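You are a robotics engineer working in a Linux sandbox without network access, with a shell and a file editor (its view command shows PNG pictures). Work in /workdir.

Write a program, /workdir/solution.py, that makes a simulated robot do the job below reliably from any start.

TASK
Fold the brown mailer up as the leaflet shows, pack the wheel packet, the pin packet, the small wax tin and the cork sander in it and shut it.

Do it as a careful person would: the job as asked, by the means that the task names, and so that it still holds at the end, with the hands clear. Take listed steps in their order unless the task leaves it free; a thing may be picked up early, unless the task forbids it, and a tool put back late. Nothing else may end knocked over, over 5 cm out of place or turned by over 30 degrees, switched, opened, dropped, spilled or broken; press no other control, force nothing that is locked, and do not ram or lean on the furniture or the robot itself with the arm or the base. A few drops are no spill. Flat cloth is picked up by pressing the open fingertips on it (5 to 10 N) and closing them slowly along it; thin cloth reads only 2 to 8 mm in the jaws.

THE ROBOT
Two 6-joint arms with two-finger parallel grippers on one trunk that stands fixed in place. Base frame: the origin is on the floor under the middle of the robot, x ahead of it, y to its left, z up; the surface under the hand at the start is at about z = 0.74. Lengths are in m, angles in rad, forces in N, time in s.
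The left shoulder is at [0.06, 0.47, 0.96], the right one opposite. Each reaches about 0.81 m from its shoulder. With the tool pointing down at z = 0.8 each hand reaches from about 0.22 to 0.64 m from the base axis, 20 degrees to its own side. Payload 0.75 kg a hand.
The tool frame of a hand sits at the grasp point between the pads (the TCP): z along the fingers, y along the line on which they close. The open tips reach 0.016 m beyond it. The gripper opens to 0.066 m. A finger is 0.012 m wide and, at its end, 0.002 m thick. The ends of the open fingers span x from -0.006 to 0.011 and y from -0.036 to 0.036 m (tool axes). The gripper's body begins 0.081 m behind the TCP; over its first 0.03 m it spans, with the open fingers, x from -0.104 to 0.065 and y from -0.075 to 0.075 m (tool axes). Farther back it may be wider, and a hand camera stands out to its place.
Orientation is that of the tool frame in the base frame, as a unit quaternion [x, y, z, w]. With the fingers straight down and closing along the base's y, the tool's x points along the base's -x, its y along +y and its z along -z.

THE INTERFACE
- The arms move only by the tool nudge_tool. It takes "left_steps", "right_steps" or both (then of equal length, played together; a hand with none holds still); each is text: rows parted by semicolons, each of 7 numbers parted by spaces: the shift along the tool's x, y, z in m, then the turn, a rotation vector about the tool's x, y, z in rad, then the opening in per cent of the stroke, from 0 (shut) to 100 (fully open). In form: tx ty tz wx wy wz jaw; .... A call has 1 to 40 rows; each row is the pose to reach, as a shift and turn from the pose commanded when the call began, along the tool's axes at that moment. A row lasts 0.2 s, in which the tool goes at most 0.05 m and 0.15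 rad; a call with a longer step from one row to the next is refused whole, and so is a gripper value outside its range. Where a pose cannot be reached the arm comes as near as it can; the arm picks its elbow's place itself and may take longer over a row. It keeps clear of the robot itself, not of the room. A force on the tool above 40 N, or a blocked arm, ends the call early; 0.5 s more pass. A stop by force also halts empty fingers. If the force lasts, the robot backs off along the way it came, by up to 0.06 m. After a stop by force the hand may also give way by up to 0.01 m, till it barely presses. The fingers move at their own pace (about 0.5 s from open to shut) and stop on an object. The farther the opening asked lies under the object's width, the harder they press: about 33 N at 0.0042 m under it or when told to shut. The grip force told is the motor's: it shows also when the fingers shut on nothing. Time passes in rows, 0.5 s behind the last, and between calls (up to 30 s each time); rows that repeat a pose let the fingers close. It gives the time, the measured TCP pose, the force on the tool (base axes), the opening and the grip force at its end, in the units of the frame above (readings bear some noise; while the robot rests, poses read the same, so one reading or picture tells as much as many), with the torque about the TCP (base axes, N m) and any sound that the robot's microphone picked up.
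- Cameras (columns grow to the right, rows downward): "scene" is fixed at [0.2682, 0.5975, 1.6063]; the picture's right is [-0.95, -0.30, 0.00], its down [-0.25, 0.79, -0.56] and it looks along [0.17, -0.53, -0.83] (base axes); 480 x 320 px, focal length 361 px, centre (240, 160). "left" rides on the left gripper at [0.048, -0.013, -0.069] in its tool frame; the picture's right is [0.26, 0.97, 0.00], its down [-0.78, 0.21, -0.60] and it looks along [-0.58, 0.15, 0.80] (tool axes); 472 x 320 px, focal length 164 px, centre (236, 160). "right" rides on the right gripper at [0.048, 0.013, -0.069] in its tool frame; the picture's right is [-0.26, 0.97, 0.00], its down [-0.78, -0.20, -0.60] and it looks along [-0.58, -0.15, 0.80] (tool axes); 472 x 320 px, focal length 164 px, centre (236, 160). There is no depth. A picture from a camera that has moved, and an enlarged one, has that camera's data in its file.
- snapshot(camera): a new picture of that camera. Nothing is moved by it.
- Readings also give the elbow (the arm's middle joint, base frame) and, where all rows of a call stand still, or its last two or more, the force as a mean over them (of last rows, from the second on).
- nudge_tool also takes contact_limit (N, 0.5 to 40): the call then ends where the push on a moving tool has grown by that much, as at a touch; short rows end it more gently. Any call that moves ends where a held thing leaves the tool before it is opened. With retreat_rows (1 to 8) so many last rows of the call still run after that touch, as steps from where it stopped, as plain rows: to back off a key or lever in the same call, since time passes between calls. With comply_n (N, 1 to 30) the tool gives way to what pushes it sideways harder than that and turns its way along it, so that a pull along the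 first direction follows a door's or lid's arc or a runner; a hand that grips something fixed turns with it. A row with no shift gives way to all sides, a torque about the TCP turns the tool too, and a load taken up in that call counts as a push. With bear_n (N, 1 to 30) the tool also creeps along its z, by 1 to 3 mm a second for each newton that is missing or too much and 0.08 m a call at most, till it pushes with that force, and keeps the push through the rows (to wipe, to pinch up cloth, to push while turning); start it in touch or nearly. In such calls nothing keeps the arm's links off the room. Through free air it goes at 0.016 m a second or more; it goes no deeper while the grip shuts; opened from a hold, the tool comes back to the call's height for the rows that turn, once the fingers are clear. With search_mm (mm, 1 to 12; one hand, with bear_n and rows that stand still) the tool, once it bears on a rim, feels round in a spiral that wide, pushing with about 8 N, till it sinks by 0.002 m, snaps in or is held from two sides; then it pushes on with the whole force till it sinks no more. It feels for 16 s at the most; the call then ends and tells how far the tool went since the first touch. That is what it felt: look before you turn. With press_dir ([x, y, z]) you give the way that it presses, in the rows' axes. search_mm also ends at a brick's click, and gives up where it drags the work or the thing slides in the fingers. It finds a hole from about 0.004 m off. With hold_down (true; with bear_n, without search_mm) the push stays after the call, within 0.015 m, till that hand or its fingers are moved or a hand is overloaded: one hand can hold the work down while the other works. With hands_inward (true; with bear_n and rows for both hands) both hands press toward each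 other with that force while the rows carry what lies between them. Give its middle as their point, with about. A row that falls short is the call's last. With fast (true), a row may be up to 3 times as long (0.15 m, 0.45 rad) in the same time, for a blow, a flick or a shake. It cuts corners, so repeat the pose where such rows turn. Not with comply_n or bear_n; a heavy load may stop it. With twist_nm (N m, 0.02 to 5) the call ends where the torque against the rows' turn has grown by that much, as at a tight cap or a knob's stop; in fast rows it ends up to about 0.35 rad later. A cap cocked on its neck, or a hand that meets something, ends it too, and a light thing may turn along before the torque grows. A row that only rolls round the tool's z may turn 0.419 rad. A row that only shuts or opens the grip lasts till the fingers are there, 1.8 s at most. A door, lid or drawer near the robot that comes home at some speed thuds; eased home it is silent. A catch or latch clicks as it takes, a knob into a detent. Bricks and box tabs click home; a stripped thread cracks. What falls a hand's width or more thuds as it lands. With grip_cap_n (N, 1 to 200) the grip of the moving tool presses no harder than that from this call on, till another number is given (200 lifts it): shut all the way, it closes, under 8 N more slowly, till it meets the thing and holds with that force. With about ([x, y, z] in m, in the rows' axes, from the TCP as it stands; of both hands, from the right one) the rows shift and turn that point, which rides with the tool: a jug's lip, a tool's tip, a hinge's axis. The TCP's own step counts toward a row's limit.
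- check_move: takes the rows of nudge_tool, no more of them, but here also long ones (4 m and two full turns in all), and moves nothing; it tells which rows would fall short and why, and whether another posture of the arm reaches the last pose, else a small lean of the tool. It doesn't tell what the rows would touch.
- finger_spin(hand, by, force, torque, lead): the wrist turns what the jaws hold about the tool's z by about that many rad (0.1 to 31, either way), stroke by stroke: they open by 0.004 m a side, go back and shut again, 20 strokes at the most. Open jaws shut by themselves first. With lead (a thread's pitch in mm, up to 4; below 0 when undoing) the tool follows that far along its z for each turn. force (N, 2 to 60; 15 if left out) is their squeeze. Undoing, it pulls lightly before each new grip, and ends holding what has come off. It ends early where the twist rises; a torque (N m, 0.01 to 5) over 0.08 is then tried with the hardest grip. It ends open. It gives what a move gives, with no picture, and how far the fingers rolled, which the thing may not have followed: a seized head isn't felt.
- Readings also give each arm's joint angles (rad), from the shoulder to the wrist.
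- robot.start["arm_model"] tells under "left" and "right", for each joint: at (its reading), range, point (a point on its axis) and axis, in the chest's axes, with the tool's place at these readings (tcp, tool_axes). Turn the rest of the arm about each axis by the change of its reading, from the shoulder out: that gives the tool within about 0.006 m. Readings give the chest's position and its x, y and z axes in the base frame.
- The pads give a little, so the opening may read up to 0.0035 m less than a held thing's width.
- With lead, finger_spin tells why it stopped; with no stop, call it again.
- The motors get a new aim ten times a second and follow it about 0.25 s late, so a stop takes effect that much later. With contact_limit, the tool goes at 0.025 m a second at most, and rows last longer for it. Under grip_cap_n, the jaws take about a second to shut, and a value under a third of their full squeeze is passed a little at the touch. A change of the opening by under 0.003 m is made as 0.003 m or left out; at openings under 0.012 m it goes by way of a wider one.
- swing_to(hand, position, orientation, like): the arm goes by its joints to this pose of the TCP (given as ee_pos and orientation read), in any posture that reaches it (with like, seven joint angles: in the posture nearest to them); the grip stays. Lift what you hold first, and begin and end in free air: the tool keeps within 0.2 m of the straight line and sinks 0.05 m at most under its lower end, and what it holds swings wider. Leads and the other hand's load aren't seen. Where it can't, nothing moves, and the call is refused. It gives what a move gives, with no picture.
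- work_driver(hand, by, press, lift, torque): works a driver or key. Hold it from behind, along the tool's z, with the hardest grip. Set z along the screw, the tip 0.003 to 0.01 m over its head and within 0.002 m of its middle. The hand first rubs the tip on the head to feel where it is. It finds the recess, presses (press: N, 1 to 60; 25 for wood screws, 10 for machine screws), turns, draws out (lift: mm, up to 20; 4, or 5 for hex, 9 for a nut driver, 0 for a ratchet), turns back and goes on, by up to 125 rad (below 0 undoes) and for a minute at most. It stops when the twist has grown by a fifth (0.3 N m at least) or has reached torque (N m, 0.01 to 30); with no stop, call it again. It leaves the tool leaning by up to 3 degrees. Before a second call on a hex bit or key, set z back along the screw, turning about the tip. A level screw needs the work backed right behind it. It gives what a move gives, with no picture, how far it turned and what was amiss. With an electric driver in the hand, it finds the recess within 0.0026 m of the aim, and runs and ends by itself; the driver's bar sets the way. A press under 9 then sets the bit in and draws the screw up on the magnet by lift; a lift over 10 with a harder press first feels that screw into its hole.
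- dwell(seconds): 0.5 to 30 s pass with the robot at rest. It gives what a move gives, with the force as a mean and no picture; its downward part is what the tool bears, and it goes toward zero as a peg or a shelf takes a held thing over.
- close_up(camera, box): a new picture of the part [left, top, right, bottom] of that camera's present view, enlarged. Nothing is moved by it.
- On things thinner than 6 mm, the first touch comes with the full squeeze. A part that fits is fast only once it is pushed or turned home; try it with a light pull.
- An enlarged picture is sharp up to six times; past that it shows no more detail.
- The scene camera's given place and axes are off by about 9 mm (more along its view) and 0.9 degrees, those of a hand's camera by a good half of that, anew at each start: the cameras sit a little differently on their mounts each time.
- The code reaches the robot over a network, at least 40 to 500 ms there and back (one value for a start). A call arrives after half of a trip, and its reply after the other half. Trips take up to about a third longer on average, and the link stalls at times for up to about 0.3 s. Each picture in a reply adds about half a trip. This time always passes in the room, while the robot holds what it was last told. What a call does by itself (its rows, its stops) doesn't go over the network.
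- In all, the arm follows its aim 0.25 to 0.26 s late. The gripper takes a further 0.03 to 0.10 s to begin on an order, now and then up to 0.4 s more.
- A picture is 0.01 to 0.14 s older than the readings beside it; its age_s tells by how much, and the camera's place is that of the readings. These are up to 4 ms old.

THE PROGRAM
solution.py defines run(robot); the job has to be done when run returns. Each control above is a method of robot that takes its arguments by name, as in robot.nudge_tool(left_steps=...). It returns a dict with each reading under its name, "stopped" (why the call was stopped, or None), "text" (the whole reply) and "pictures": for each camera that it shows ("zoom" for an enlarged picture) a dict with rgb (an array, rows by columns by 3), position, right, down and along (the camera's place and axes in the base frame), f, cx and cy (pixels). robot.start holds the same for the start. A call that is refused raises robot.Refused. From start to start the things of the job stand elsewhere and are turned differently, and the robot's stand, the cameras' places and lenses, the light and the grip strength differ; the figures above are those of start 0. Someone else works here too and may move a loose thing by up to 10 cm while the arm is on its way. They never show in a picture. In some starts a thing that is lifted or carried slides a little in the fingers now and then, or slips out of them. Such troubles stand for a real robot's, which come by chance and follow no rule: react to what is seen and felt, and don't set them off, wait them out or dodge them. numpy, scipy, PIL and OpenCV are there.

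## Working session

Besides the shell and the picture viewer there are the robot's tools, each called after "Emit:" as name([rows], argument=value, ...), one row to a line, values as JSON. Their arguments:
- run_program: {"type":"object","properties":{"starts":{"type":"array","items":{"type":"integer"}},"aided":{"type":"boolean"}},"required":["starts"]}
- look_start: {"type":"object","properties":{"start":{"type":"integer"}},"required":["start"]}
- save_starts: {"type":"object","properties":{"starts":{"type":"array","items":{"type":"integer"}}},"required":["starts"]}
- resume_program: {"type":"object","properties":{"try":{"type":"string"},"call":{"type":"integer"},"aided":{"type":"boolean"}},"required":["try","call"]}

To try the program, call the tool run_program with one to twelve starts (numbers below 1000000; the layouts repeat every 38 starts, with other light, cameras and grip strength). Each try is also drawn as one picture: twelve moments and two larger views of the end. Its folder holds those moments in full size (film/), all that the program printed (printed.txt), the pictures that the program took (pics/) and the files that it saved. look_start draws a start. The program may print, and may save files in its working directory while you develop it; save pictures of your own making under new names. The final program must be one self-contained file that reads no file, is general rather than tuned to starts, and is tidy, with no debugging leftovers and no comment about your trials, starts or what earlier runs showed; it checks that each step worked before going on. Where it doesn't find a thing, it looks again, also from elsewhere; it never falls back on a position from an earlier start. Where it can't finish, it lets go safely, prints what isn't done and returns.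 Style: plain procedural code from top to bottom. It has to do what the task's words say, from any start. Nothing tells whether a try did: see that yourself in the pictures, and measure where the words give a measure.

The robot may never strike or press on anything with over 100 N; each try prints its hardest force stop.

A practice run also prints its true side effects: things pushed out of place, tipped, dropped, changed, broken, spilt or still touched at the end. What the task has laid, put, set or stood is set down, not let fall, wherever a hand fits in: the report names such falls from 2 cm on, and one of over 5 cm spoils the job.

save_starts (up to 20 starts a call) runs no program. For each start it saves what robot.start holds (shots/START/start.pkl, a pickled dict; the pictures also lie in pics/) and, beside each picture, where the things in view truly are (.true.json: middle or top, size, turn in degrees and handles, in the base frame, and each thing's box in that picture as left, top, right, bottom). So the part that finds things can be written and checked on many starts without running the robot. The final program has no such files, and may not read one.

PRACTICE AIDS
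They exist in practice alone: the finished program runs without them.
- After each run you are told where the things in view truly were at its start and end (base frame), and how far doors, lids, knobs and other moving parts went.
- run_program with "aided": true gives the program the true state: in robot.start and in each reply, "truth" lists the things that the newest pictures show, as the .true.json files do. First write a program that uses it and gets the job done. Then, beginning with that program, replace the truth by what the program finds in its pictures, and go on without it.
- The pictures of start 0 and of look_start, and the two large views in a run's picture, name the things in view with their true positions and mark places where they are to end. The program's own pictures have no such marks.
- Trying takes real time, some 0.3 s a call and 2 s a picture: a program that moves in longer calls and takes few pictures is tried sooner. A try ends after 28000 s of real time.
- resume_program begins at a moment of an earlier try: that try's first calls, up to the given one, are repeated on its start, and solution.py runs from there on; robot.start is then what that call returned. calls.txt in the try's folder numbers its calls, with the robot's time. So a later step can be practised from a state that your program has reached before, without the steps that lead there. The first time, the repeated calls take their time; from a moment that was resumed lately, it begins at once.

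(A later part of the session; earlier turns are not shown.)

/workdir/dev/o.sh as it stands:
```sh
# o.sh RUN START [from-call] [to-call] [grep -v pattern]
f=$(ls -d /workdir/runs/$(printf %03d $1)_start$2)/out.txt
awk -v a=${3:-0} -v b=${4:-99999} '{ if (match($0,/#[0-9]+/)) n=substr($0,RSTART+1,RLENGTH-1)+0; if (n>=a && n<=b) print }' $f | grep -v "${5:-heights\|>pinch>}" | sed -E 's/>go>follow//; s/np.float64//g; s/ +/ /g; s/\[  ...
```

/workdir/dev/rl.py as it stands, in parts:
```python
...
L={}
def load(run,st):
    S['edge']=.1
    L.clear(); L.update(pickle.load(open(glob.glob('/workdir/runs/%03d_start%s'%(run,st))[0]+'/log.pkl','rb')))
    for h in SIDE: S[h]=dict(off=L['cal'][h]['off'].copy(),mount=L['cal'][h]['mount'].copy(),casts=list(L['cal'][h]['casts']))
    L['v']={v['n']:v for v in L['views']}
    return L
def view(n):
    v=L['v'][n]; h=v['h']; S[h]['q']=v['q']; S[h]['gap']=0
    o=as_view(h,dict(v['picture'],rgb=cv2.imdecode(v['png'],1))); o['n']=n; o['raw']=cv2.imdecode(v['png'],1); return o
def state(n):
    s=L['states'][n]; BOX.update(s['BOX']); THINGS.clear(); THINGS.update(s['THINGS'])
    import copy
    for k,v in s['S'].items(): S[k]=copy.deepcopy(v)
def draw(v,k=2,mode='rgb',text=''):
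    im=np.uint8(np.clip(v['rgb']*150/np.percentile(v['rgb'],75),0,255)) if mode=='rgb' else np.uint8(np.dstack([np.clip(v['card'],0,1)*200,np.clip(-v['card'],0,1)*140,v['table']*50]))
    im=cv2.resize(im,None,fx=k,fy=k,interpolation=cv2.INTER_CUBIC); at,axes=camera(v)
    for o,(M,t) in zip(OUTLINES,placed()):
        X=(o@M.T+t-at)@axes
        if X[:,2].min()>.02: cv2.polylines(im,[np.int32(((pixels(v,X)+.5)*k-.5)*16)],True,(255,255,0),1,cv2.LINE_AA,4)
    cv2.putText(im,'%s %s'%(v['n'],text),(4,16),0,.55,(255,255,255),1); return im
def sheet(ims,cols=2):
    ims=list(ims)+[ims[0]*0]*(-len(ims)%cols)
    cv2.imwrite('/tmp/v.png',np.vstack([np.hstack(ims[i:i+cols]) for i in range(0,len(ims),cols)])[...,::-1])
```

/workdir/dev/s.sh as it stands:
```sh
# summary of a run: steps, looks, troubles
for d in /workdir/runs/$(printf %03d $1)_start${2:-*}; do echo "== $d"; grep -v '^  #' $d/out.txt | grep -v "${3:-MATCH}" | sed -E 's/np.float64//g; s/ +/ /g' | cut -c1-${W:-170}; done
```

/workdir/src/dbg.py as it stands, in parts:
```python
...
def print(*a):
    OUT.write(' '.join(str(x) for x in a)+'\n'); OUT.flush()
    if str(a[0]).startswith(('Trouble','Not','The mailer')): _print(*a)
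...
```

```bash
cd /workdir; dev/s.sh 68; W=170 dev/o.sh 68 28 150 420
```

```text
== /workdir/runs/068_start28
#162 STEP raise_wall back ((0.31), 0.32, -88) (0.4, 0.31, -100)
#188 LOOK ok (448, 21) 0.380 0.315 -105.5 | box 0 1 1 y-1 t0 back=89(89) earBR=-24 earBL=5(5)
#188 STEP raise_wall front (0.4, 0.31, -112) (0.4, 0.31, -112)
#215 LOOK ok (401, 1) 0.379 0.310 -104.3 | box -1 1 1 y0 t0 earFL=6(8)
#242 LOOK ok (377, 5) 0.383 0.307 -104.1 | box 0 0 -0 y0 t0 earFL=21(20)
#258 LOOK ok (427, 3) 0.403 0.310 -111.8 | box -1 0 -0 y-0 t0 earFL=58(60)
Trouble: stopped in row 4 (left hand): the force on the tool passed its limit at 40 N (the readings are from after the stop); the commanded pose is now the measured one
#273 LOOK ok (352, 5) 0.403 0.310 -111.8 | box -2 1 -0 y-0 t0 flap=7(-0)
#298 LOOK ok (422, 83) 0.409 0.305 -116.5 | box -2 0 -0 y-1 t0 front=108(92) flap=7(-0) earFR=-39 earFL=-0(-5)
#298 STEP fold_ears -1
#315 LOOK ok (324, 95) 0.413 0.314 -116.4 | box -2 0 1 y-1 t0 earFR=-39(-31)
#333 LOOK ok (467, 10) 0.436 0.309 -122.9 | box -1 0 1 y-0 t0 front=107(92) earFR=-39(-31) earFL=86(4) earBL=84
#333 STEP start_side -1 (0.405, 0.31, -121)
#342 LOOK ok (383, 113) 0.433 0.303 -122.5 | box -2 -0 -0 y-1 t0 flap=6(-0) earFL=86(4)
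#359 LOOK BAD (368, 115) 0.409 0.314 -120.2 | box -2 -0 1 y0 t0 flap=6(-0) outerL=2(-0) earFL=86(3)
#359 LOOK ok (424, 23) 0.409 0.313 -120.0 | box -2 -0 1 y0 t0 front=91 back=77(76) lid=-1(-0) flap=6(-0) outerL=3(-0) earFL=86(3)
#365 LOOK ok (418, 21) 0.409 0.314 -120.1 | box -2 0 1 y0 t0 flap=6(-0) earFL=86(3)
#382 LOOK ok (424, 24) 0.408 0.312 -120.3 | box -1 -0 -0 y0 t0 flap=6(-0) outerL=3(0) earFL=86(3)
#388 LOOK ok (421, 22) 0.408 0.312 -120.3 | box -2 0 -0 y0 t0 flap=6(-0) earFL=86(3)
#405 LOOK ok (425, 24) 0.410 0.312 -119.9 | box -1 0 1 y-0 t0 flap=6(-0) outerL=3(-0) earFL=86(3)
#411 LOOK ok (422, 23) 0.410 0.312 -119.9 | box -2 0 1 y-0 t0 flap=6(-0) earFL=86(3)
#428 LOOK ok (424, 25) 0.409 0.312 -120.3 | box -1 0 1 y0 t0 flap=6(-0) outerL=2(-0) earFL=86(3)
Trouble: the outer wall would not rise
#437 LOOK ok (453, 3) 0.410 0.311 -120.3 | box -2 -1 1 y0 t0 earFL=85(3)
#443 LOOK ok (399, 1) 0.409 0.311 -120.3 | box -2 -0 1 y0 t0 earFL=85(3)
#461 LOOK ok (427, 25) 0.410 0.312 -120.0 | box -2 0 1 y0 t0 outerL=3(-0) earFL=85(3)
#467 LOOK ok (422, 25) 0.410 0.312 -119.9 | box -2 0 1 y-0 t0 earFL=85(3)
#484 LOOK ok (424, 21) 0.409 0.312 -120.2 | box -1 -0 1 y0 t0 outerL=3(-0) earFL=85(3)
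#490 LOOK ok (422, 23) 0.409 0.312 -120.1 | box -1 -0 1 y0 t0 earFL=85(3)
#507 LOOK ok (419, 25) 0.407 0.310 -120.1 | box -1 -0 -0 y0 t0 outerL=3(0) earFL=85(3)
#513 LOOK ok (423, 24) 0.407 0.310 -120.2 | box -1 0 -0 y0 t0 earFL=85(3)
#530 LOOK ok (428, 21) 0.408 0.309 -120.8 | box -1 -0 -0 y-0 t0 outerL=3(0) earFL=85(3)
Trouble: the outer wall would not rise
#539 LOOK ok (431, 3) 0.408 0.309 -120.9 | box -2 -0 -0 y-0 t0 earFL=84(3)
#545 LOOK ok (389, 3) 0.408 0.309 -120.9 | box -1 -0 -0 y-0 t0 earFL=84(3)
#563 LOOK ok (425, 24) 0.409 0.313 -119.7 | box -2 0 1 y-0 t0 outerL=3(-0) earFL=84(3)
#569 LOOK ok (426, 22) 0.409 0.313 -119.6 | box -1 0 1 y-0 t0 earFL=84(3)
#586 LOOK ok (425, 24) 0.410 0.311 -120.3 | box -1 0 -0 y0 t0 outerL=3(0) earFL=84(3)
#592 LOOK ok (418, 24) 0.410 0.311 -120.3 | box -1 0 -0 y0 t0 earFL=84(3)
#609 LOOK ok (422, 25) 0.408 0.310 -119.9 | box -2 0 1 y-0 t0 outerL=3(-0) earFL=84(3)
#615 LOOK ok (427, 24) 0.408 0.310 -120.0 | box -1 0 1 y0 t0 earFL=84(3)
#632 LOOK ok (422, 24) 0.409 0.310 -120.3 | box -1 0 1 y0 t0 outerL=3(-0) earFL=84(3)
Trouble: the outer wall would not rise
Not done: raise the left outer wall
#162 STEP raise_wall back ((0.31), 0.32, -88) (0.4, 0.31, -100)
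 #163 lift_wall>take_ear>approach>travel l [-123.5 113.7 81.3] F1,-5,1 g26.0 | box 0 1 1 y-0 t0 earBL=59 
 #165 lift_wall>take_ear>approach l [-118.1 130.3 13.5] F0,-5,1 g26.0 | box 0 1 1 y-0 t0 
 #166 lift_wall>take_ear>approach l [-94.3 103.2 16.5] F-1,5,-3 g26.0 | box 0 1 1 y-0 t0 
 #169 lift_wall>bend>lead l [-98.2 93.8 35.1] F-1,5,-1 g2.0 | box 0 -1 2 y-1 t2 earBL=41 back=24 
 #170 lift_wall>bend>lead l [-99.6 83.6 40.4] F1,-3,4 g2.2 | box 0 -5 1 y-2 t1 earBL=21 back=44 
 #171 lift_wall>carry l [-68. 189.2 39.8] F0,-8,5 g2.2 | box 10 81 1 y-14 t0 
 #172 lift_wall>bend>lead l [-101.2 58.1 52.8] F-3,5,-3 g2.0 | box -6 -9 2 y-7 t2 earBL=8 back=86 front=2 
 #173 lift_wall>bend>lead l [-99.2 33.7 46.6] F-3,5,-2 g1.8 | box -1 -11 2 y-7 t1 earBL=-20 back=122 
 #174 lift_wall>bend>lead l [-96.4 25.1 41.7] F-2,5,0 g1.9 | box -0 -10 1 y-5 t0 earBL=-46 back=140 
 #175 lift_wall>bear l [-95.8 26.6 37.5] F0,6,15 g2.0 | box -2 -13 3 y-9 t1 earBL=-52 outerL=2 back=146 
 #176 lift_wall>bear l [-96.8 23.6 34.4] F0,8,18 g2.5 | box -2 -13 1 y-9 t0 earBL=-49 back=151 
 #177 lift_wall>bear l [-97.8 22. 31.9] F0,12,25 g2.8 | box -3 -14 3 y-9 t2 earFL=2 back=154 
 #179 lift_wall>bend>lead l [-100.6 34.3 42.2] F2,-3,2 g1.8 | box -15 -31 1 y-20 t0 earBL=-8 back=122 
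 #180 lift_wall>bend>lead l [-100.9 53.9 51.7] F0,4,5 g2.0 | box 2 -5 21 y-7 t9 earBL=4 topL=6 back=100 
 #181 lift_wall>let_go>grip l [-100.6 54.1 51.6] F1,-1,0 g23.9 | box -0 -4 1 y-6 t0 topL=1 back=89 
 #182 lift_wall>let_go>away l [-162.4 47.4 85.5] F1,0,-3 g23.9 | box -0 -4 1 y-6 t0 
#188 LOOK ok (448, 21) 0.380 0.315 -105.5 | box 0 1 1 y-1 t0 back=89(89) earBR=-24 earBL=5(5)
#188 STEP raise_wall front (0.4, 0.31, -112) (0.4, 0.31, -112)
 #190 pinch_roll>grip l [-114.7 -80.5 61.8] F-1,4,-2 g65.8 | box 0 1 1 y-1 t0 
 #201 pinch_roll>grip l [-114.8 -73.3 3.3] F3,-6,16 g56.8 | box -1 2 1 y-1 t0 
 #202 pinch_roll>grip l [-114.8 -73.3 3.3] F2,-5,16 g56.8 | box -1 2 1 y-1 t0 
 #203 pinch_roll>bear l [-112. -75.1 18.4] F0,-6,17 g49.4 | box -1 3 1 y0 t0 earFL=6 back=88 
 #204 pinch_roll>away l [-110.5 -78.9 19.2] F0,4,-5 g50.8 | box 0 2 -0 y1 t0 earFL=8 
 #206 pinch_roll>grip l [-114.7 -79.3 22.3] F-3,-2,15 g63.5 | box 1 1 1 y0 t0 earFL=5 
 #207 pinch_roll>grip l [-114.7 -79.2 22.3] F-4,-3,18 g63.6 | box 1 1 1 y0 t0 
 #208 pinch_roll l [-114.6 -78.3 49.9] F0,-1,-5 g65.8 | box 4 2 1 y1 t0 earFL=8 
 #209 pinch_roll>away l [-114.2 -78.7 79.8] F1,-1,-4 g65.8 | box 4 2 1 y1 t0 
#215 LOOK ok (401, 1) 0.379 0.310 -104.3 | box -1 1 1 y0 t0 earFL=6(8)
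 #217 pinch_roll>grip l [-114.6 -78.8 61.7] F-1,5,-2 g66.0 | box -1 1 1 y0 t0 
 #228 pinch_roll>grip l [-115.4 -70.8 3.1] F3,-7,16 g58.7 | box -2 6 1 y-2 t0 
 #229 pinch_roll>grip l [-115.4 -70.7 3.1] F3,-6,16 g58.7 | box -2 6 1 y-2 t0 
 #230 pinch_roll>bear l [-109.7 -71.2 19.8] F-1,-2,17 g54.2 | box -2 6 1 y-2 t0 earFL=48 
 #231 pinch_roll>away l [-109.2 -79.1 20. ] F0,3,-4 g50.8 | box -1 4 1 y-1 t0 earFL=20 
 #233 pinch_roll>grip l [-113.2 -79.1 22.6] F-2,-1,15 g63.4 | box -0 4 1 y-1 t0 
 #234 pinch_roll>grip l [-113.2 -79.1 22.6] F-3,-1,18 g63.5 | box -0 4 1 y-1 t0 
 #235 pinch_roll l [-114.7 -78.7 50.4] F0,0,-3 g65.8 | box 1 5 -0 y0 t0 back=84 
 #236 pinch_roll>away l [-114.3 -78.6 79.7] F0,0,-4 g65.8 | box 1 5 -0 y0 t0 
#242 LOOK ok (377, 5) 0.383 0.307 -104.1 | box 0 0 -0 y0 t0 earFL=21(20)
 #244 crease_ear>take_ear>approach l [-147.7 -78.4 21.2] F2,-3,3 g40.0 | box 0 0 -0 y0 t0 
 #245 crease_ear>take_ear>approach l [-111.5 -81.1 22.7] F-3,3,-3 g40.0 | box 0 0 -0 y0 t0 
 #248 crease_ear>carry l [-125.3 -50.8 23.6] F4,-7,9 g2.2 | box 0 13 1 y-9 t0 
 #249 crease_ear>bend>lead l [-74.4 -77. 32.7] F4,-4,17 g1.9 | box -3 4 1 y0 t0 earFL=119 
 #250 crease_ear>bend>lead l [-107.5 -77.4 32.8] F-1,-3,13 g1.9 | box -2 3 1 y0 t0 earFL=61 
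 #251 crease_ear>let_go>grip l [-105.2 -79.5 28.3] F0,-2,5 g23.9 | box -2 3 -0 y0 t0 earFL=60 
 #252 crease_ear>let_go>away l [-127.3 -80.9 73.3] F2,0,-4 g23.9 | box -2 3 -0 y0 t0 
#258 LOOK ok (427, 3) 0.403 0.310 -111.8 | box -1 0 -0 y-0 t0 earFL=58(60)
 #260 lift_wall>take_ear>approach l [-121.3 -127. 12.6] F2,-2,3 g26.0 | box -1 0 -0 y-0 t0 
 #261 lift_wall>take_ear>approach l [-117.5 -120. 12.1] F0,1,0 g25.6 | box -1 0 -0 y-0 t0 the force on the tool passed its limit at 40 N (the readings are from after the 
Trouble: the force on the tool passed its limit at 40 N (the readings are from after the stop); the commanded pose is now the measured one
 #263 draw_back>grip l [-114.9 -121. 14.3] F0,-8,21 g35.2 | box -1 0 -0 y-0 t0 
 #264 draw_back>grip l [-114.8 -121. 14.4] F0,-7,23 g35.3 | box -1 0 -0 y-0 t0 
 #265 draw_back>away l [-140.8 -145.8 68.9] F1,0,-5 g37.7 | box -1 0 -0 y-0 t0 
#273 LOOK ok (352, 5) 0.403 0.310 -111.8 | box -2 1 -0 y-0 t0 flap=7(-0)
 #275 lift_wall>take_ear>approach l [-123.4 -126.7 12.5] F1,-1,3 g26.0 | box -2 1 -0 y-0 t0 
 #276 lift_wall>take_ear>approach l [-95. -102.6 12.7] F-1,1,0 g26.0 | box -2 1 -0 y-0 t0 
 #279 lift_wall>bend>lead l [-98.9 -92.3 31.6] F1,-5,3 g1.9 | box -2 3 2 y-0 t1 earFL=39 front=26 
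 #280 lift_wall>bend>lead l [-100.2 -82.8 39.4] F4,-3,4 g2.0 | box -2 5 1 y1 t1 earFL=20 front=45 
 #281 lift_wall>carry l [-100.4 -85.1 41.6] F-1,4,-1 g2.0 | box -4 3 2 y1 t2 
 #282 lift_wall>bend>lead l [-99.9 -57.2 47.5] F3,-4,5 g1.9 | box -4 6 -0 y3 t0 earFL=2 front=88 
 #283 lift_wall>bend>lead l [-99.8 -31.4 44.8] F0,0,0 g1.8 | box -2 9 2 y2 t1 earFL=-24 front=122 
 #284 lift_wall>bend>lead l [-96.7 -21.3 39.7] F-1,1,0 g1.9 | box -2 8 2 y1 t1 earFL=-50 front=140 
 #285 lift_wall>bear l [-95.3 -10.4 31.7] F0,-10,17 g1.9 | box -1 17 -0 y2 t0 earFL=-55 front=151 
 #286 lift_wall>bear l [-94.1 -1.1 28. ] F1,-12,23 g2.0 | box -0 22 1 y2 t0 front=156 earFR=-55 
 #287 lift_wall>bear l [-95.4 7.4 26.3] F2,-15,26 g2.0 | box -1 26 4 y0 t2 earFL=-61 front=158 earFR=-63 
 #289 lift_wall>bend>lead l [-100.3 -32.7 41.6] F3,-4,3 g1.8 | box -2 -4 -0 y-4 t0 earFL=-28 front=126 
 #290 lift_wall>bend>lead l [-102.2 -51.1 47.1] F4,-4,4 g1.8 | box -1 -6 -0 y-5 t0 earFL=-5 front=97 earFR=-31 
 #291 lift_wall>let_go>grip l [-102.3 -51.6 46.1] F3,-4,2 g23.8 | box -1 -6 -0 y-5 t0 front=92 
 #292 lift_wall>let_go>away l [-161.6 -48. 80.9] F4,-4,1 g23.8 | box -1 -6 -0 y-5 t0 
#298 LOOK ok (422, 83) 0.409 0.305 -116.5 | box -2 0 -0 y-1 t0 front=108(92) flap=7(-0) earFR=-39 earFL=-0(-5)
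#298 STEP fold_ears -1
 #300 hold_down>travel r [218.3 0.8 63.2] F8,0,0 g66.0 | box -2 0 -0 y-1 t0 earBR=-23 
 #309 hold_down>bear r [180. -0.3 5. ] F11,0,14 g66.0 | box -10 -0 1 y-1 t0 
#315 LOOK ok (324, 95) 0.413 0.314 -116.4 | box -2 0 1 y-1 t0 earFR=-39(-31)
 #317 approach l [-175.6 73.3 51.6] F4,-6,2 g0.0 | box -2 0 1 y-1 t0 
 #318 approach l [-127.5 75.5 18.2] F-6,8,-3 g0.0 | box -2 0 1 y-1 t0 
 #319 follow l [-63.9 34.9 21.4] F2,-4,2 g0.0 | box -3 -0 1 y-1 t0 earBL=148 back=76 
 #320 follow l [-110.3 26. 22.8] F3,-6,2 g0.0 | box -3 -0 1 y-1 t0 earBL=83 
 #321 away l [-157.1 26. 81. ] F1,-1,-4 g0.0 | box -3 -0 1 y-1 t0 
 #323 approach l [-87.6 -68.5 42.4] F0,0,2 g59.0 | box -3 -0 1 y-1 t0 
 #324 approach l [-90.9 -54.4 42.4] F1,-6,1 g59.0 | box -3 -0 1 y-1 t0 front=104 
 #325 follow l [-65.8 -37.2 36.8] F-2,4,-2 g23.0 | box -7 21 1 y-6 t0 front=110 earFL=1 outerL=0 earBR=-19 
 #326 follow l [-83.6 -35.8 37.1] F-1,4,-2 g59.2 | box -7 24 1 y-7 t0 front=106 
 #327 away l [-86.8 -35.2 108.2] F0,0,-3 g59.2 | box -7 24 1 y-7 t0 earFL=4 front=92 
#333 LOOK ok (467, 10) 0.436 0.309 -122.9 | box -1 0 1 y-0 t0 front=107(92) earFR=-39(-31) earFL=86(4) earBL=84
#333 STEP start_side -1 (0.405, 0.31, -121)
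 #334 park>away r [205.7 0.9 18.5] F-9,-1,-3 g66.0 | box 5 1 1 y-0 t0 
#342 LOOK ok (383, 113) 0.433 0.303 -122.5 | box -2 -0 -0 y-1 t0 flap=6(-0) earFL=86(4)
 #344 approach l [56.5 -35. 70.7] F1,1,2 g40.0 | box -2 -0 -0 y-1 t0 
 #345 approach l [31.2 -44.5 42.9] F1,1,1 g40.0 | box -2 -0 -0 y-1 t0 
 #346 pinch>grip l [30.5 -44.4 41.3] F0,1,1 g2.3 | box -1 1 1 y-1 t1 front=107 
 #347 pinch>grip l [30.4 -44.6 41.1] F0,1,1 g2.3 | box -2 1 1 y-1 t1 
 #348 lead l [-113.1 -42.5 130.5] F5,-6,1 g2.4 | box -112 14 76 y-16 t30 front=93 
 #349 lead l [27.4 -39.5 48.1] F-3,-5,5 g2.4 | box -9 8 17 y-4 t9 front=110 outerR=11 earBR=-17 
 #350 lead l [29.7 -54.2 46.8] F1,6,-3 g2.3 | box -7 1 9 y0 t4 front=92 
 #351 carry l [40.6 -82. 46.5] F1,5,-3 g2.3 | box 2 -26 8 y2 t4 earBR=-20 
 #352 let_go>grip l [30.7 -55.7 46.6] F0,3,-3 g26.3 | box -7 2 1 y1 t0 
 #353 let_go>away l [63.2 -52. 85.2] F-1,-1,-3 g26.3 | box -7 2 1 y1 t0 
#359 LOOK BAD (368, 115) 0.409 0.314 -120.2 | box -2 -0 1 y0 t0 flap=6(-0) outerL=2(-0) earFL=86(3)
#359 LOOK ok (424, 23) 0.409 0.313 -120.0 | box -2 -0 1 y0 t0 front=91 back=77(76) lid=-1(-0) flap=6(-0) outerL=3(-0) earFL=86(3)
#365 LOOK ok (418, 21) 0.409 0.314 -120.1 | box -2 0 1 y0 t0 flap=6(-0) earFL=86(3)
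 #367 approach l [55.7 -56.1 75.2] F1,1,2 g40.0 | box -2 0 1 y0 t0 
 #368 approach l [30.3 -56.1 44.7] F1,1,2 g40.0 | box -2 0 1 y0 t0 
 #369 pinch>grip l [29.5 -56. 43.9] F0,1,3 g2.4 | box -2 0 1 y0 t0 
 #370 pinch>grip l [29.4 -56.1 43.9] F0,1,4 g2.4 | box -2 0 -0 y0 t0 
 #371 lead l [-116.2 -54.6 130.7] F4,-4,0 g2.5 | box -126 4 75 y-2 t30 front=89 
 #372 lead l [29.5 -51.3 49.2] F-4,-4,6 g2.5 | box -7 6 12 y0 t6 front=92 
 #373 lead l [30. -54.7 47.2] F0,2,3 g2.5 | box -6 2 8 y1 t4 
 #374 carry l [34.5 -56.9 46.1] F1,4,-2 g2.4 | box 1 0 5 y0 t2 
 #375 let_go>grip l [30.1 -55.4 46. ] F1,5,-3 g26.4 | box -5 2 -0 y1 t0 
 #376 let_go>away l [64.1 -52.5 85.9] F0,0,-4 g26.4 | box -5 2 -0 y1 t0 
 #380 look>gaze>travel l [-162.2 9. 222.8] F4,-6,-2 g0.0 | box -5 2 -0 y1 t0 topL=3 
#382 LOOK ok (424, 24) 0.408 0.312 -120.3 | box -1 -0 -0 y0 t0 flap=6(-0) outerL=3(0) earFL=86(3)
#388 LOOK ok (421, 22) 0.408 0.312 -120.3 | box -2 0 -0 y0 t0 flap=6(-0) earFL=86(3)
 #390 approach l [56.8 -56.1 76. ] F0,1,2 g40.0 | box -2 0 -0 y0 t0 
 #391 approach l [30.9 -56.5 45.3] F0,1,2 g40.0 | box -2 0 -0 y0 t0 
 #392 pinch>grip l [30.3 -56.8 44.5] F0,0,3 g2.4 | box -2 0 -0 y0 t0 
 #393 pinch>grip l [30.3 -56.8 44.5] F1,0,5 g2.4 | box -2 0 -0 y0 t0 
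 #394 lead l [-115. -56. 129.1] F5,-3,1 g2.6 | box -126 3 73 y-2 t29 front=89 
 #395 lead l [29.2 -53.1 49.2] F-3,-3,6 g2.8 | box -9 4 10 y0 t5 front=91 earFR=-34 back=78 
 #396 lead l [30.4 -53.3 47.8] F-2,-4,6 g2.4 | box -6 3 7 y0 t4 
 #397 carry l [32.5 -55.7 46.7] F2,6,-3 g2.4 | box -3 0 5 y0 t3 
 #398 let_go>grip l [31.2 -53.7 46.8] F1,4,-2 g26.4 | box -6 4 1 y1 t0 
 #399 let_go>away l [62.7 -53.7 84.7] F0,-1,-4 g26.4 | box -6 4 1 y1 t0 
#405 LOOK ok (425, 24) 0.410 0.312 -119.9 | box -1 0 1 y-0 t0 flap=6(-0) outerL=3(-0) earFL=86(3)
#411 LOOK ok (422, 23) 0.410 0.312 -119.9 | box -2 0 1 y-0 t0 flap=6(-0) earFL=86(3)
 #413 approach l [56.3 -57.6 76.4] F0,0,3 g40.0 | box -2 0 1 y-0 t0 
 #414 approach l [30.1 -56.9 44.1] F1,2,2 g40.0 | box -2 0 1 y-0 t0 
 #415 pinch>grip l [29.7 -57. 43.7] F1,0,2 g2.4 | box -2 0 1 y-0 t0 
 #416 pinch>grip l [29.7 -57. 43.8] F0,0,4 g2.4 | box -2 0 1 y-0 t0 
 #417 lead l [-115.9 -55.2 128.6] F4,-4,1 g2.5 | box -128 3 73 y-1 t29 front=89 
 #418 lead l [28.4 -53.4 49.1] F-3,-3,6 g2.6 | box -9 4 12 y1 t6 front=91 earBR=-21 
 #419 lead l [31.2 -53.8 47. ] F-3,-3,5 g2.4 | box -5 3 8 y1 t4 
 #420 carry l [32.9 -57.6 46.7] F1,4,-3 g2.3 | box -1 -0 6 y-0 t3 
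```

```bash
cd /workdir/dev; cat > /tmp/a.py <<'E'
from rl import *
load(68,28)
for f in L['fits'][:12]: print(f['views'],f['loose'] if len(f['loose'])<8 else 'all',f['ok'])
ims=[]
for k in (298,333):
    f=[f for f in L['fits'] if f['views'][-1]==k][0]
    state(k)
    for n in f['views']: ims.append(draw(view(n),1.6))
sheet(ims)
E
PYTHONPATH=. python3 /tmp/a.py
```

```text
Traceback (most recent call last):
  File "/tmp/a.py", line 1, in <module>
    from rl import *
  File "/workdir/dev/rl.py", line 2, in <module>
    import sys,pickle,glob,numpy as np,cv2
ModuleNotFoundError: No module named 'cv2'
```

View /tmp/v.png

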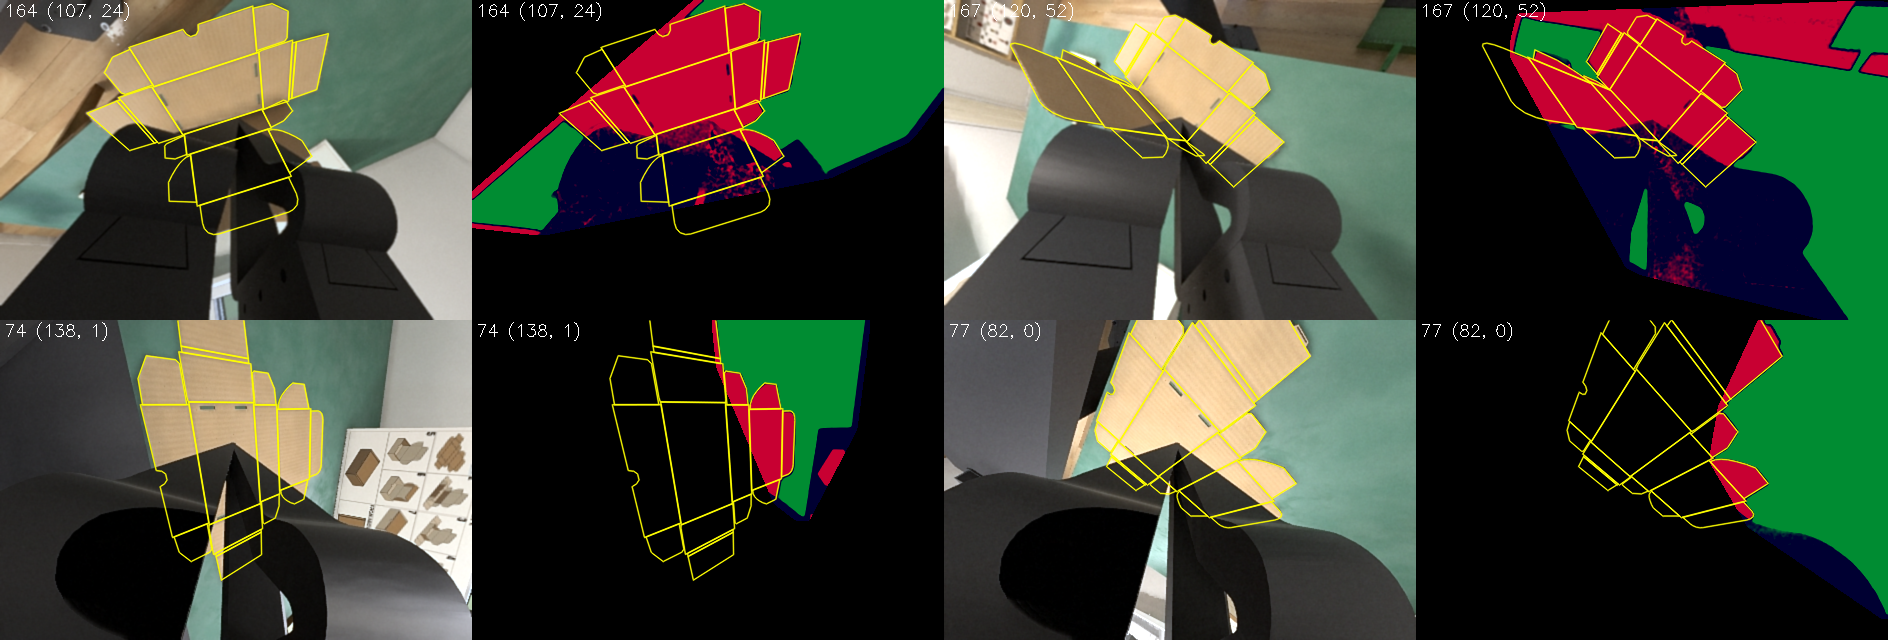

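```bash
cd /workdir/dev; cat > /workdir/dev/py.sh <<'E'
cd /workdir/dev; PYTHONPATH=/workdir/dev:$PYTHONPATH python3 "$@"
E
chmod +x py.sh; ./py.sh /tmp/a.py
```

```text
[185, 188] ('back', 'earBL', 'earBR') True
[212, 215] ('earFL',) True
[239, 242] ('earFL',) True
[255, 258] ('earFL',) True
[270, 273] all True
[295, 298] ('front', 'earFL', 'earFR') True
[312, 315] () True
[330, 333] ('earBL', 'earFL') True
[339, 342] () True
[356, 359] ('outerL',) False
[356, 359] ['front', 'back', 'lid', 'flap', 'outerL'] True
[362, 365] () True
```

View /tmp/v.png

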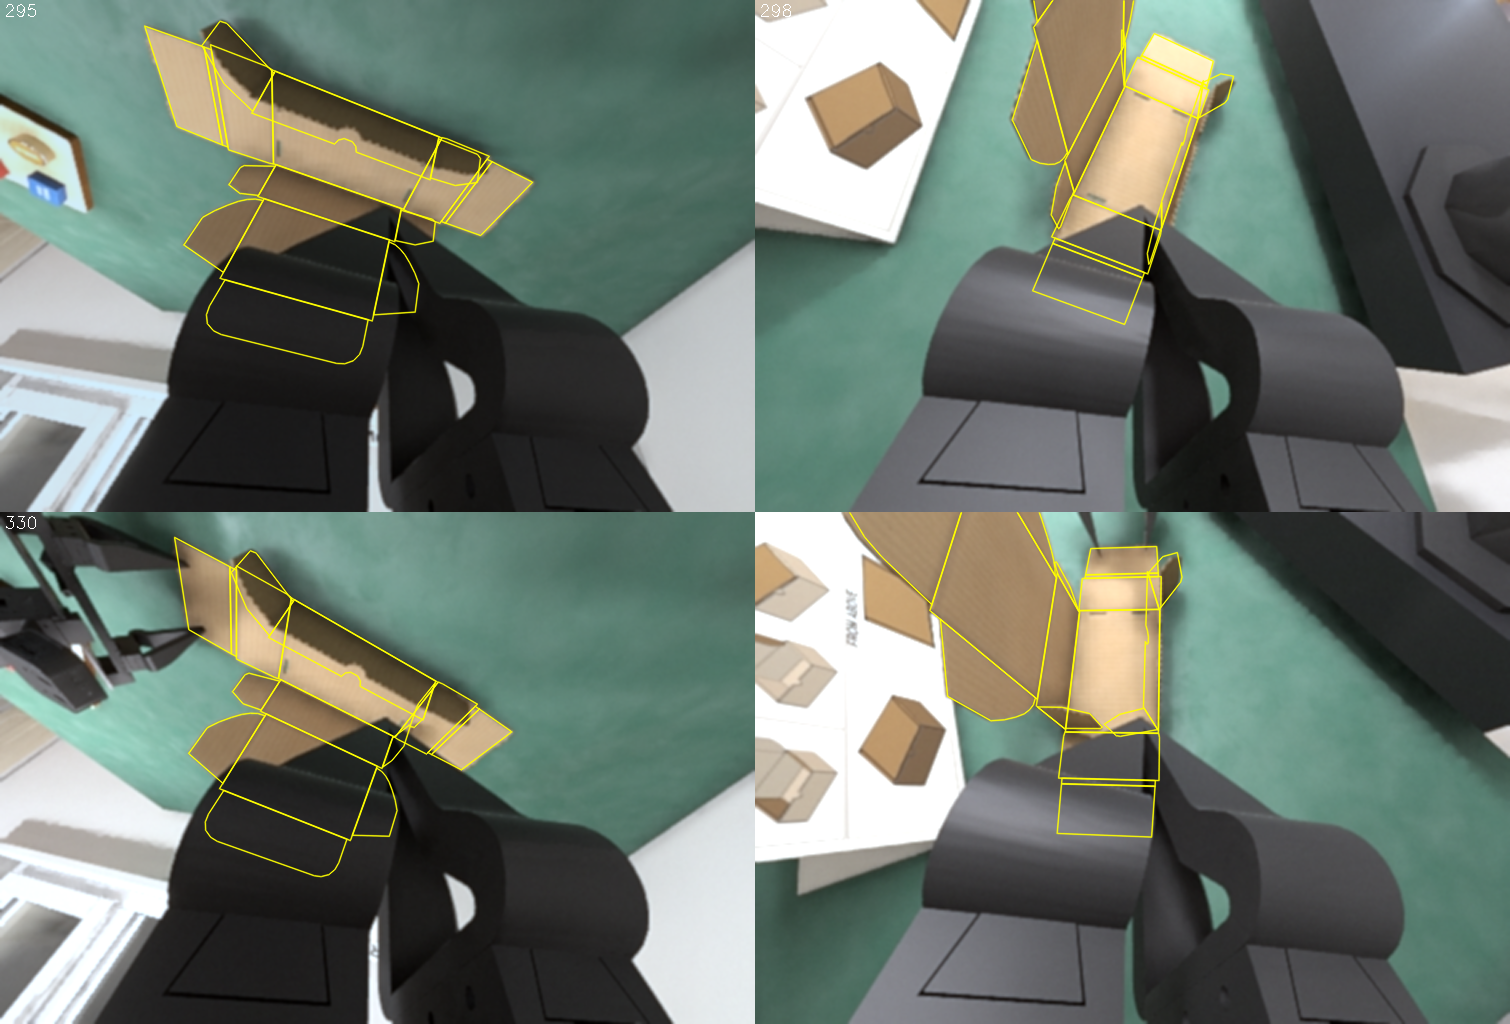

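```bash
cd /workdir
tail -42 runs/058_start*/out.txt | cut -c1-170; cat dev/exp_wrap3.py | head -50
cat > /tmp/a.py <<'E'
from rl import *
load(68,28)
ims=[]
for n in (295,298):
    v=view(n); ims+= [draw(v,1,'rgb'),draw(v,1,'card')]
v=view(295); s=cv2.GaussianBlur(v['rgb'],(0,0),1)
for nm,(x,y) in dict(dark=(215,72),dark2=(150,42),base=(220,105),lid=(175,140),table=(330,40),shade=(250,72),finger=(200,200),tipf=(243,140)).items(): print(nm,s[y,x],np.log((s[y,x,0]+10)/(s[y,x,1:]+10)))
load(66,36)
for n in list(L['v'])[3:7]: ims.append(draw(view(n),1))
sheet(ims,4)
E
dev/py.sh /tmp/a.py
```

```text
#13 held r [-78.2 -15.3  60.1] F [-8.  4. 13.] g50.3 | box [ 0. -2.  1.] 76.0 0 back=89 earFR=88 front=90 innerR=1 outerL=90 topL=94 topR=1 wingL=1
#19 behind l [198.   22.7  36.4] F [ 4. -6. -3.] g11.5 | box [ 2. -0.  1.] 76.0 0 back=89 earBR=85 earFR=88 front=90 innerR=2 outerL=90 outerR=32 topR=2 wingL=1
#20 wrapped l [80.6 41.1 33.7] F [4. 6. 3.] g38.6 | box [ 2. -0.  1.] 76.0 0 back=89 earBR=90 earFR=90 front=90 innerR=32 outerL=90 outerR=90 topR=99 wingL=1
move cut short: stopped in row 4 (left hand): the held thing left the tool; the commanded pose is now the measured one
#22 tilted l [90.  37.4 32.2] F [7. 9. 3.] g30.2 | box [ 3. -2.  2.] 75.0 1 back=89 earBR=90 earFR=90 front=90 innerR=57 outerL=90 outerR=90 topR=99 wingL=1
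#24 closed l [97.5 37.5 39.5] F [ 1. -9. -4.] g12.7 | box [ 4. -2.  4.] 75.0 2 back=89 earBR=90 earFR=90 front=90 innerR=111 outerL=90 outerR=90 topR=69 wingL=1
#26 squeezed l [97.6 37.5 39.6] F [ 2. -8. -5.] g12.7 | box [ 4. -2.  4.] 75.0 2 back=89 earBR=90 earFR=90 front=90 innerR=111 outerL=90 outerR=90 topR=69 wingL=1
#27 level l [96.9 37.7 34.5] F [6. 8. 2.] g8.3 | box [ 2. -4.  1.] 75.0 0 back=89 earBR=90 earFR=90 front=90 innerR=115 outerL=90 outerR=90 topR=65 wingL=1
#28 bear l [96.9 37.6 34.3] F [ 9. 11. 13.] g8.3 | box [ 2. -4.  1.] 75.0 0 back=89 earBR=90 earFR=90 front=90 innerR=114 outerL=90 outerR=90 topR=66 wingL=1
#29 bear l [96.8 37.5 33.6] F [ 8. -5. 20.] g8.5 | box [ 2. -4.  1.] 75.0 0 back=89 earBR=90 earFR=90 front=90 innerR=110 outerL=90 outerR=90 topR=70 wingL=1
#30 bear l [96.7 37.5 33.2] F [ 8. -2. 21.] g8.5 | box [ 2. -4.  1.] 75.0 0 back=89 earBR=90 earFR=90 front=90 innerR=108 outerL=90 outerR=90 topR=73 wingL=1
#31 bear l [96.7 37.8 32.5] F [ 8.  2. 23.] g8.5 | box [ 2. -4.  1.] 75.0 0 back=89 earBR=90 earFR=90 front=90 innerR=104 outerL=90 outerR=90 topR=76 wingL=1
#32 open l [90.3 40.8 19.8] F [3. 3. 7.] g23.8 | box [ 2. -4.  1.] 75.0 0 back=89 earBR=90 earFR=90 front=90 innerR=103 outerL=90 outerR=90 topR=76 wingL=1
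#35 off l [ 89.9  17.5 108.3] F [ 0. -1.  1.] g23.7 | box [ 2. -5.  1.] 74.0 0 back=89 earBR=90 earFR=90 front=90 innerR=100 outerL=90 outerR=90 topR=79 wingL=1
   SOUND heard: click, click
#41 press 12 l [ 86.7 -34.2  59.7] F [ 2.  9. 13.] g0.0 | box [ 3. -5.  1.] 74.0 0 back=89 earBR=90 earFR=90 front=90 innerR=91 outerL=90 outerR=90 topR=89 wingL=1
#42 press 22 l [ 82.9 -44.6  56.5] F [ 1.  5. 17.] g0.0 | box [ 3. -8.  1.] 72.0 0 back=89 earBR=90 earFR=90 front=90 innerR=86 outerL=90 outerR=90 topR=94 wingL=1
#45 off l [ 86.4 -30.8  82.7] F [-1. -1.  2.] g0.0 | box [ 3. -8.  1.] 72.0 0 back=89 earBR=90 earFR=90 front=90 innerR=86 outerL=90 outerR=90 topR=93 wingL=1
def pinch_pose(su,tilt,lean,v,z,gap):
    """inner fingertip's place when the jaws have shut on the wall; gap is the extra opening"""
    t,l=np.radians([tilt,lean]); y=np.array([-su*np.cos(t),0,np.sin(t)]); zz=np.array([-su*np.sin(t),np.tan(l),-np.cos(t)])
    shut=9+max(0,(60-z)*np.tan(-t-.13))
    return W(*(np.array([su*85.5,v,z])-y*(shut-gap)/2)),frame(D(*zz),D(*y)*-su),(shut+gap)/.66
def wrap2(su,h='left'):
    T=np.array([(22, 0, 0, 48, 15, 25, 42), (50, 2, 2, 48, 18, 28, 42), (75, 4, 4, 48, 22, 32, 42), (90, 14, 12, 46, 26, 36, 42),
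    (90, 45, 12, 40, 32, 40, 42), (90, 65, 12, 32, 38, 42, 42), (90, 90, 15, 18, 40, 42, 40), (90, 90, 45, 2, 40, 42, 38)])
    P, R, j = wrap_pose(su, *T[0])
    out = D(su * .05, 0, .015)
    via(h, P + out + UP * .12, R, j, su * 160); go(h, P + out, learn=True); S['angles'].update(chain(su, np.nan, 0, 0)); go(h, P, step=.015); rep('behind')
    S['angles'].update({k + 'LR'[su > 0]: np.nan for k in ('earF', 'earB')})
    follow(h, [wrap_pose(su, *r) for r in stages(T, 5)]); rep('wrapped')
    P,R,j=pinch_pose(su,-17,40,42,25,15); follow(h,[(P,R,j)],step=.004,turn=.04); rep('tilted')
    grip(h,j,18)
    follow(h,[pinch_pose(su,-17,40,42,25+(15-g)*.25,g) for g in np.arange(14,-5,-1.)]); rep('closed')
    grip(h,0,18); look('squeezed',80)
    follow(h,[pinch_pose(su,t,40+(17+t)*.6,42,28,0)[:2]+(0,) for t in range(-16,1)]); rep('level')
    for f in (10,16,22,22): bear(h, [(*aim(h), 0)] * 5, f); rep('bear')
    grip(h, 36); rep('open'); away(h, -aim(h)[1][:, 2] * .03 + UP * .07); settle(h); look('off', su * 80)
def run(robot):
    setup(robot)
    try:
        S['angles']={'back':89,'front':88,'earBL':90,'earFL':90,'earBR':85,'earFR':85,**chain(-1,90,90,90),**chain(1,34,0,0)}
        h='left'
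        hold_wall(-1); snap('scene'); locate(); wrap2(1); press_top(1); park()
    except Trouble as e: print('TROUBLE',e)
    finally:
        save()
dark [73.48 63.45 43.25] [0.13 0.45]
dark2 [74.62 64.18 43.65] [0.13 0.46]
base [204.8  176.65 141.38] [0.14 0.35]
lid [132.74 108.37  81.71] [0.19 0.44]
table [ 81.12 113.65 102.49] [-0.31 -0.21]
shade [61.67 77.63 71.94] [-0.2  -0.13]
finger [36.55 35.91 36.15] [0.01 0.01]
tipf [21.6  22.47 20.13] [-0.03  0.05]
```

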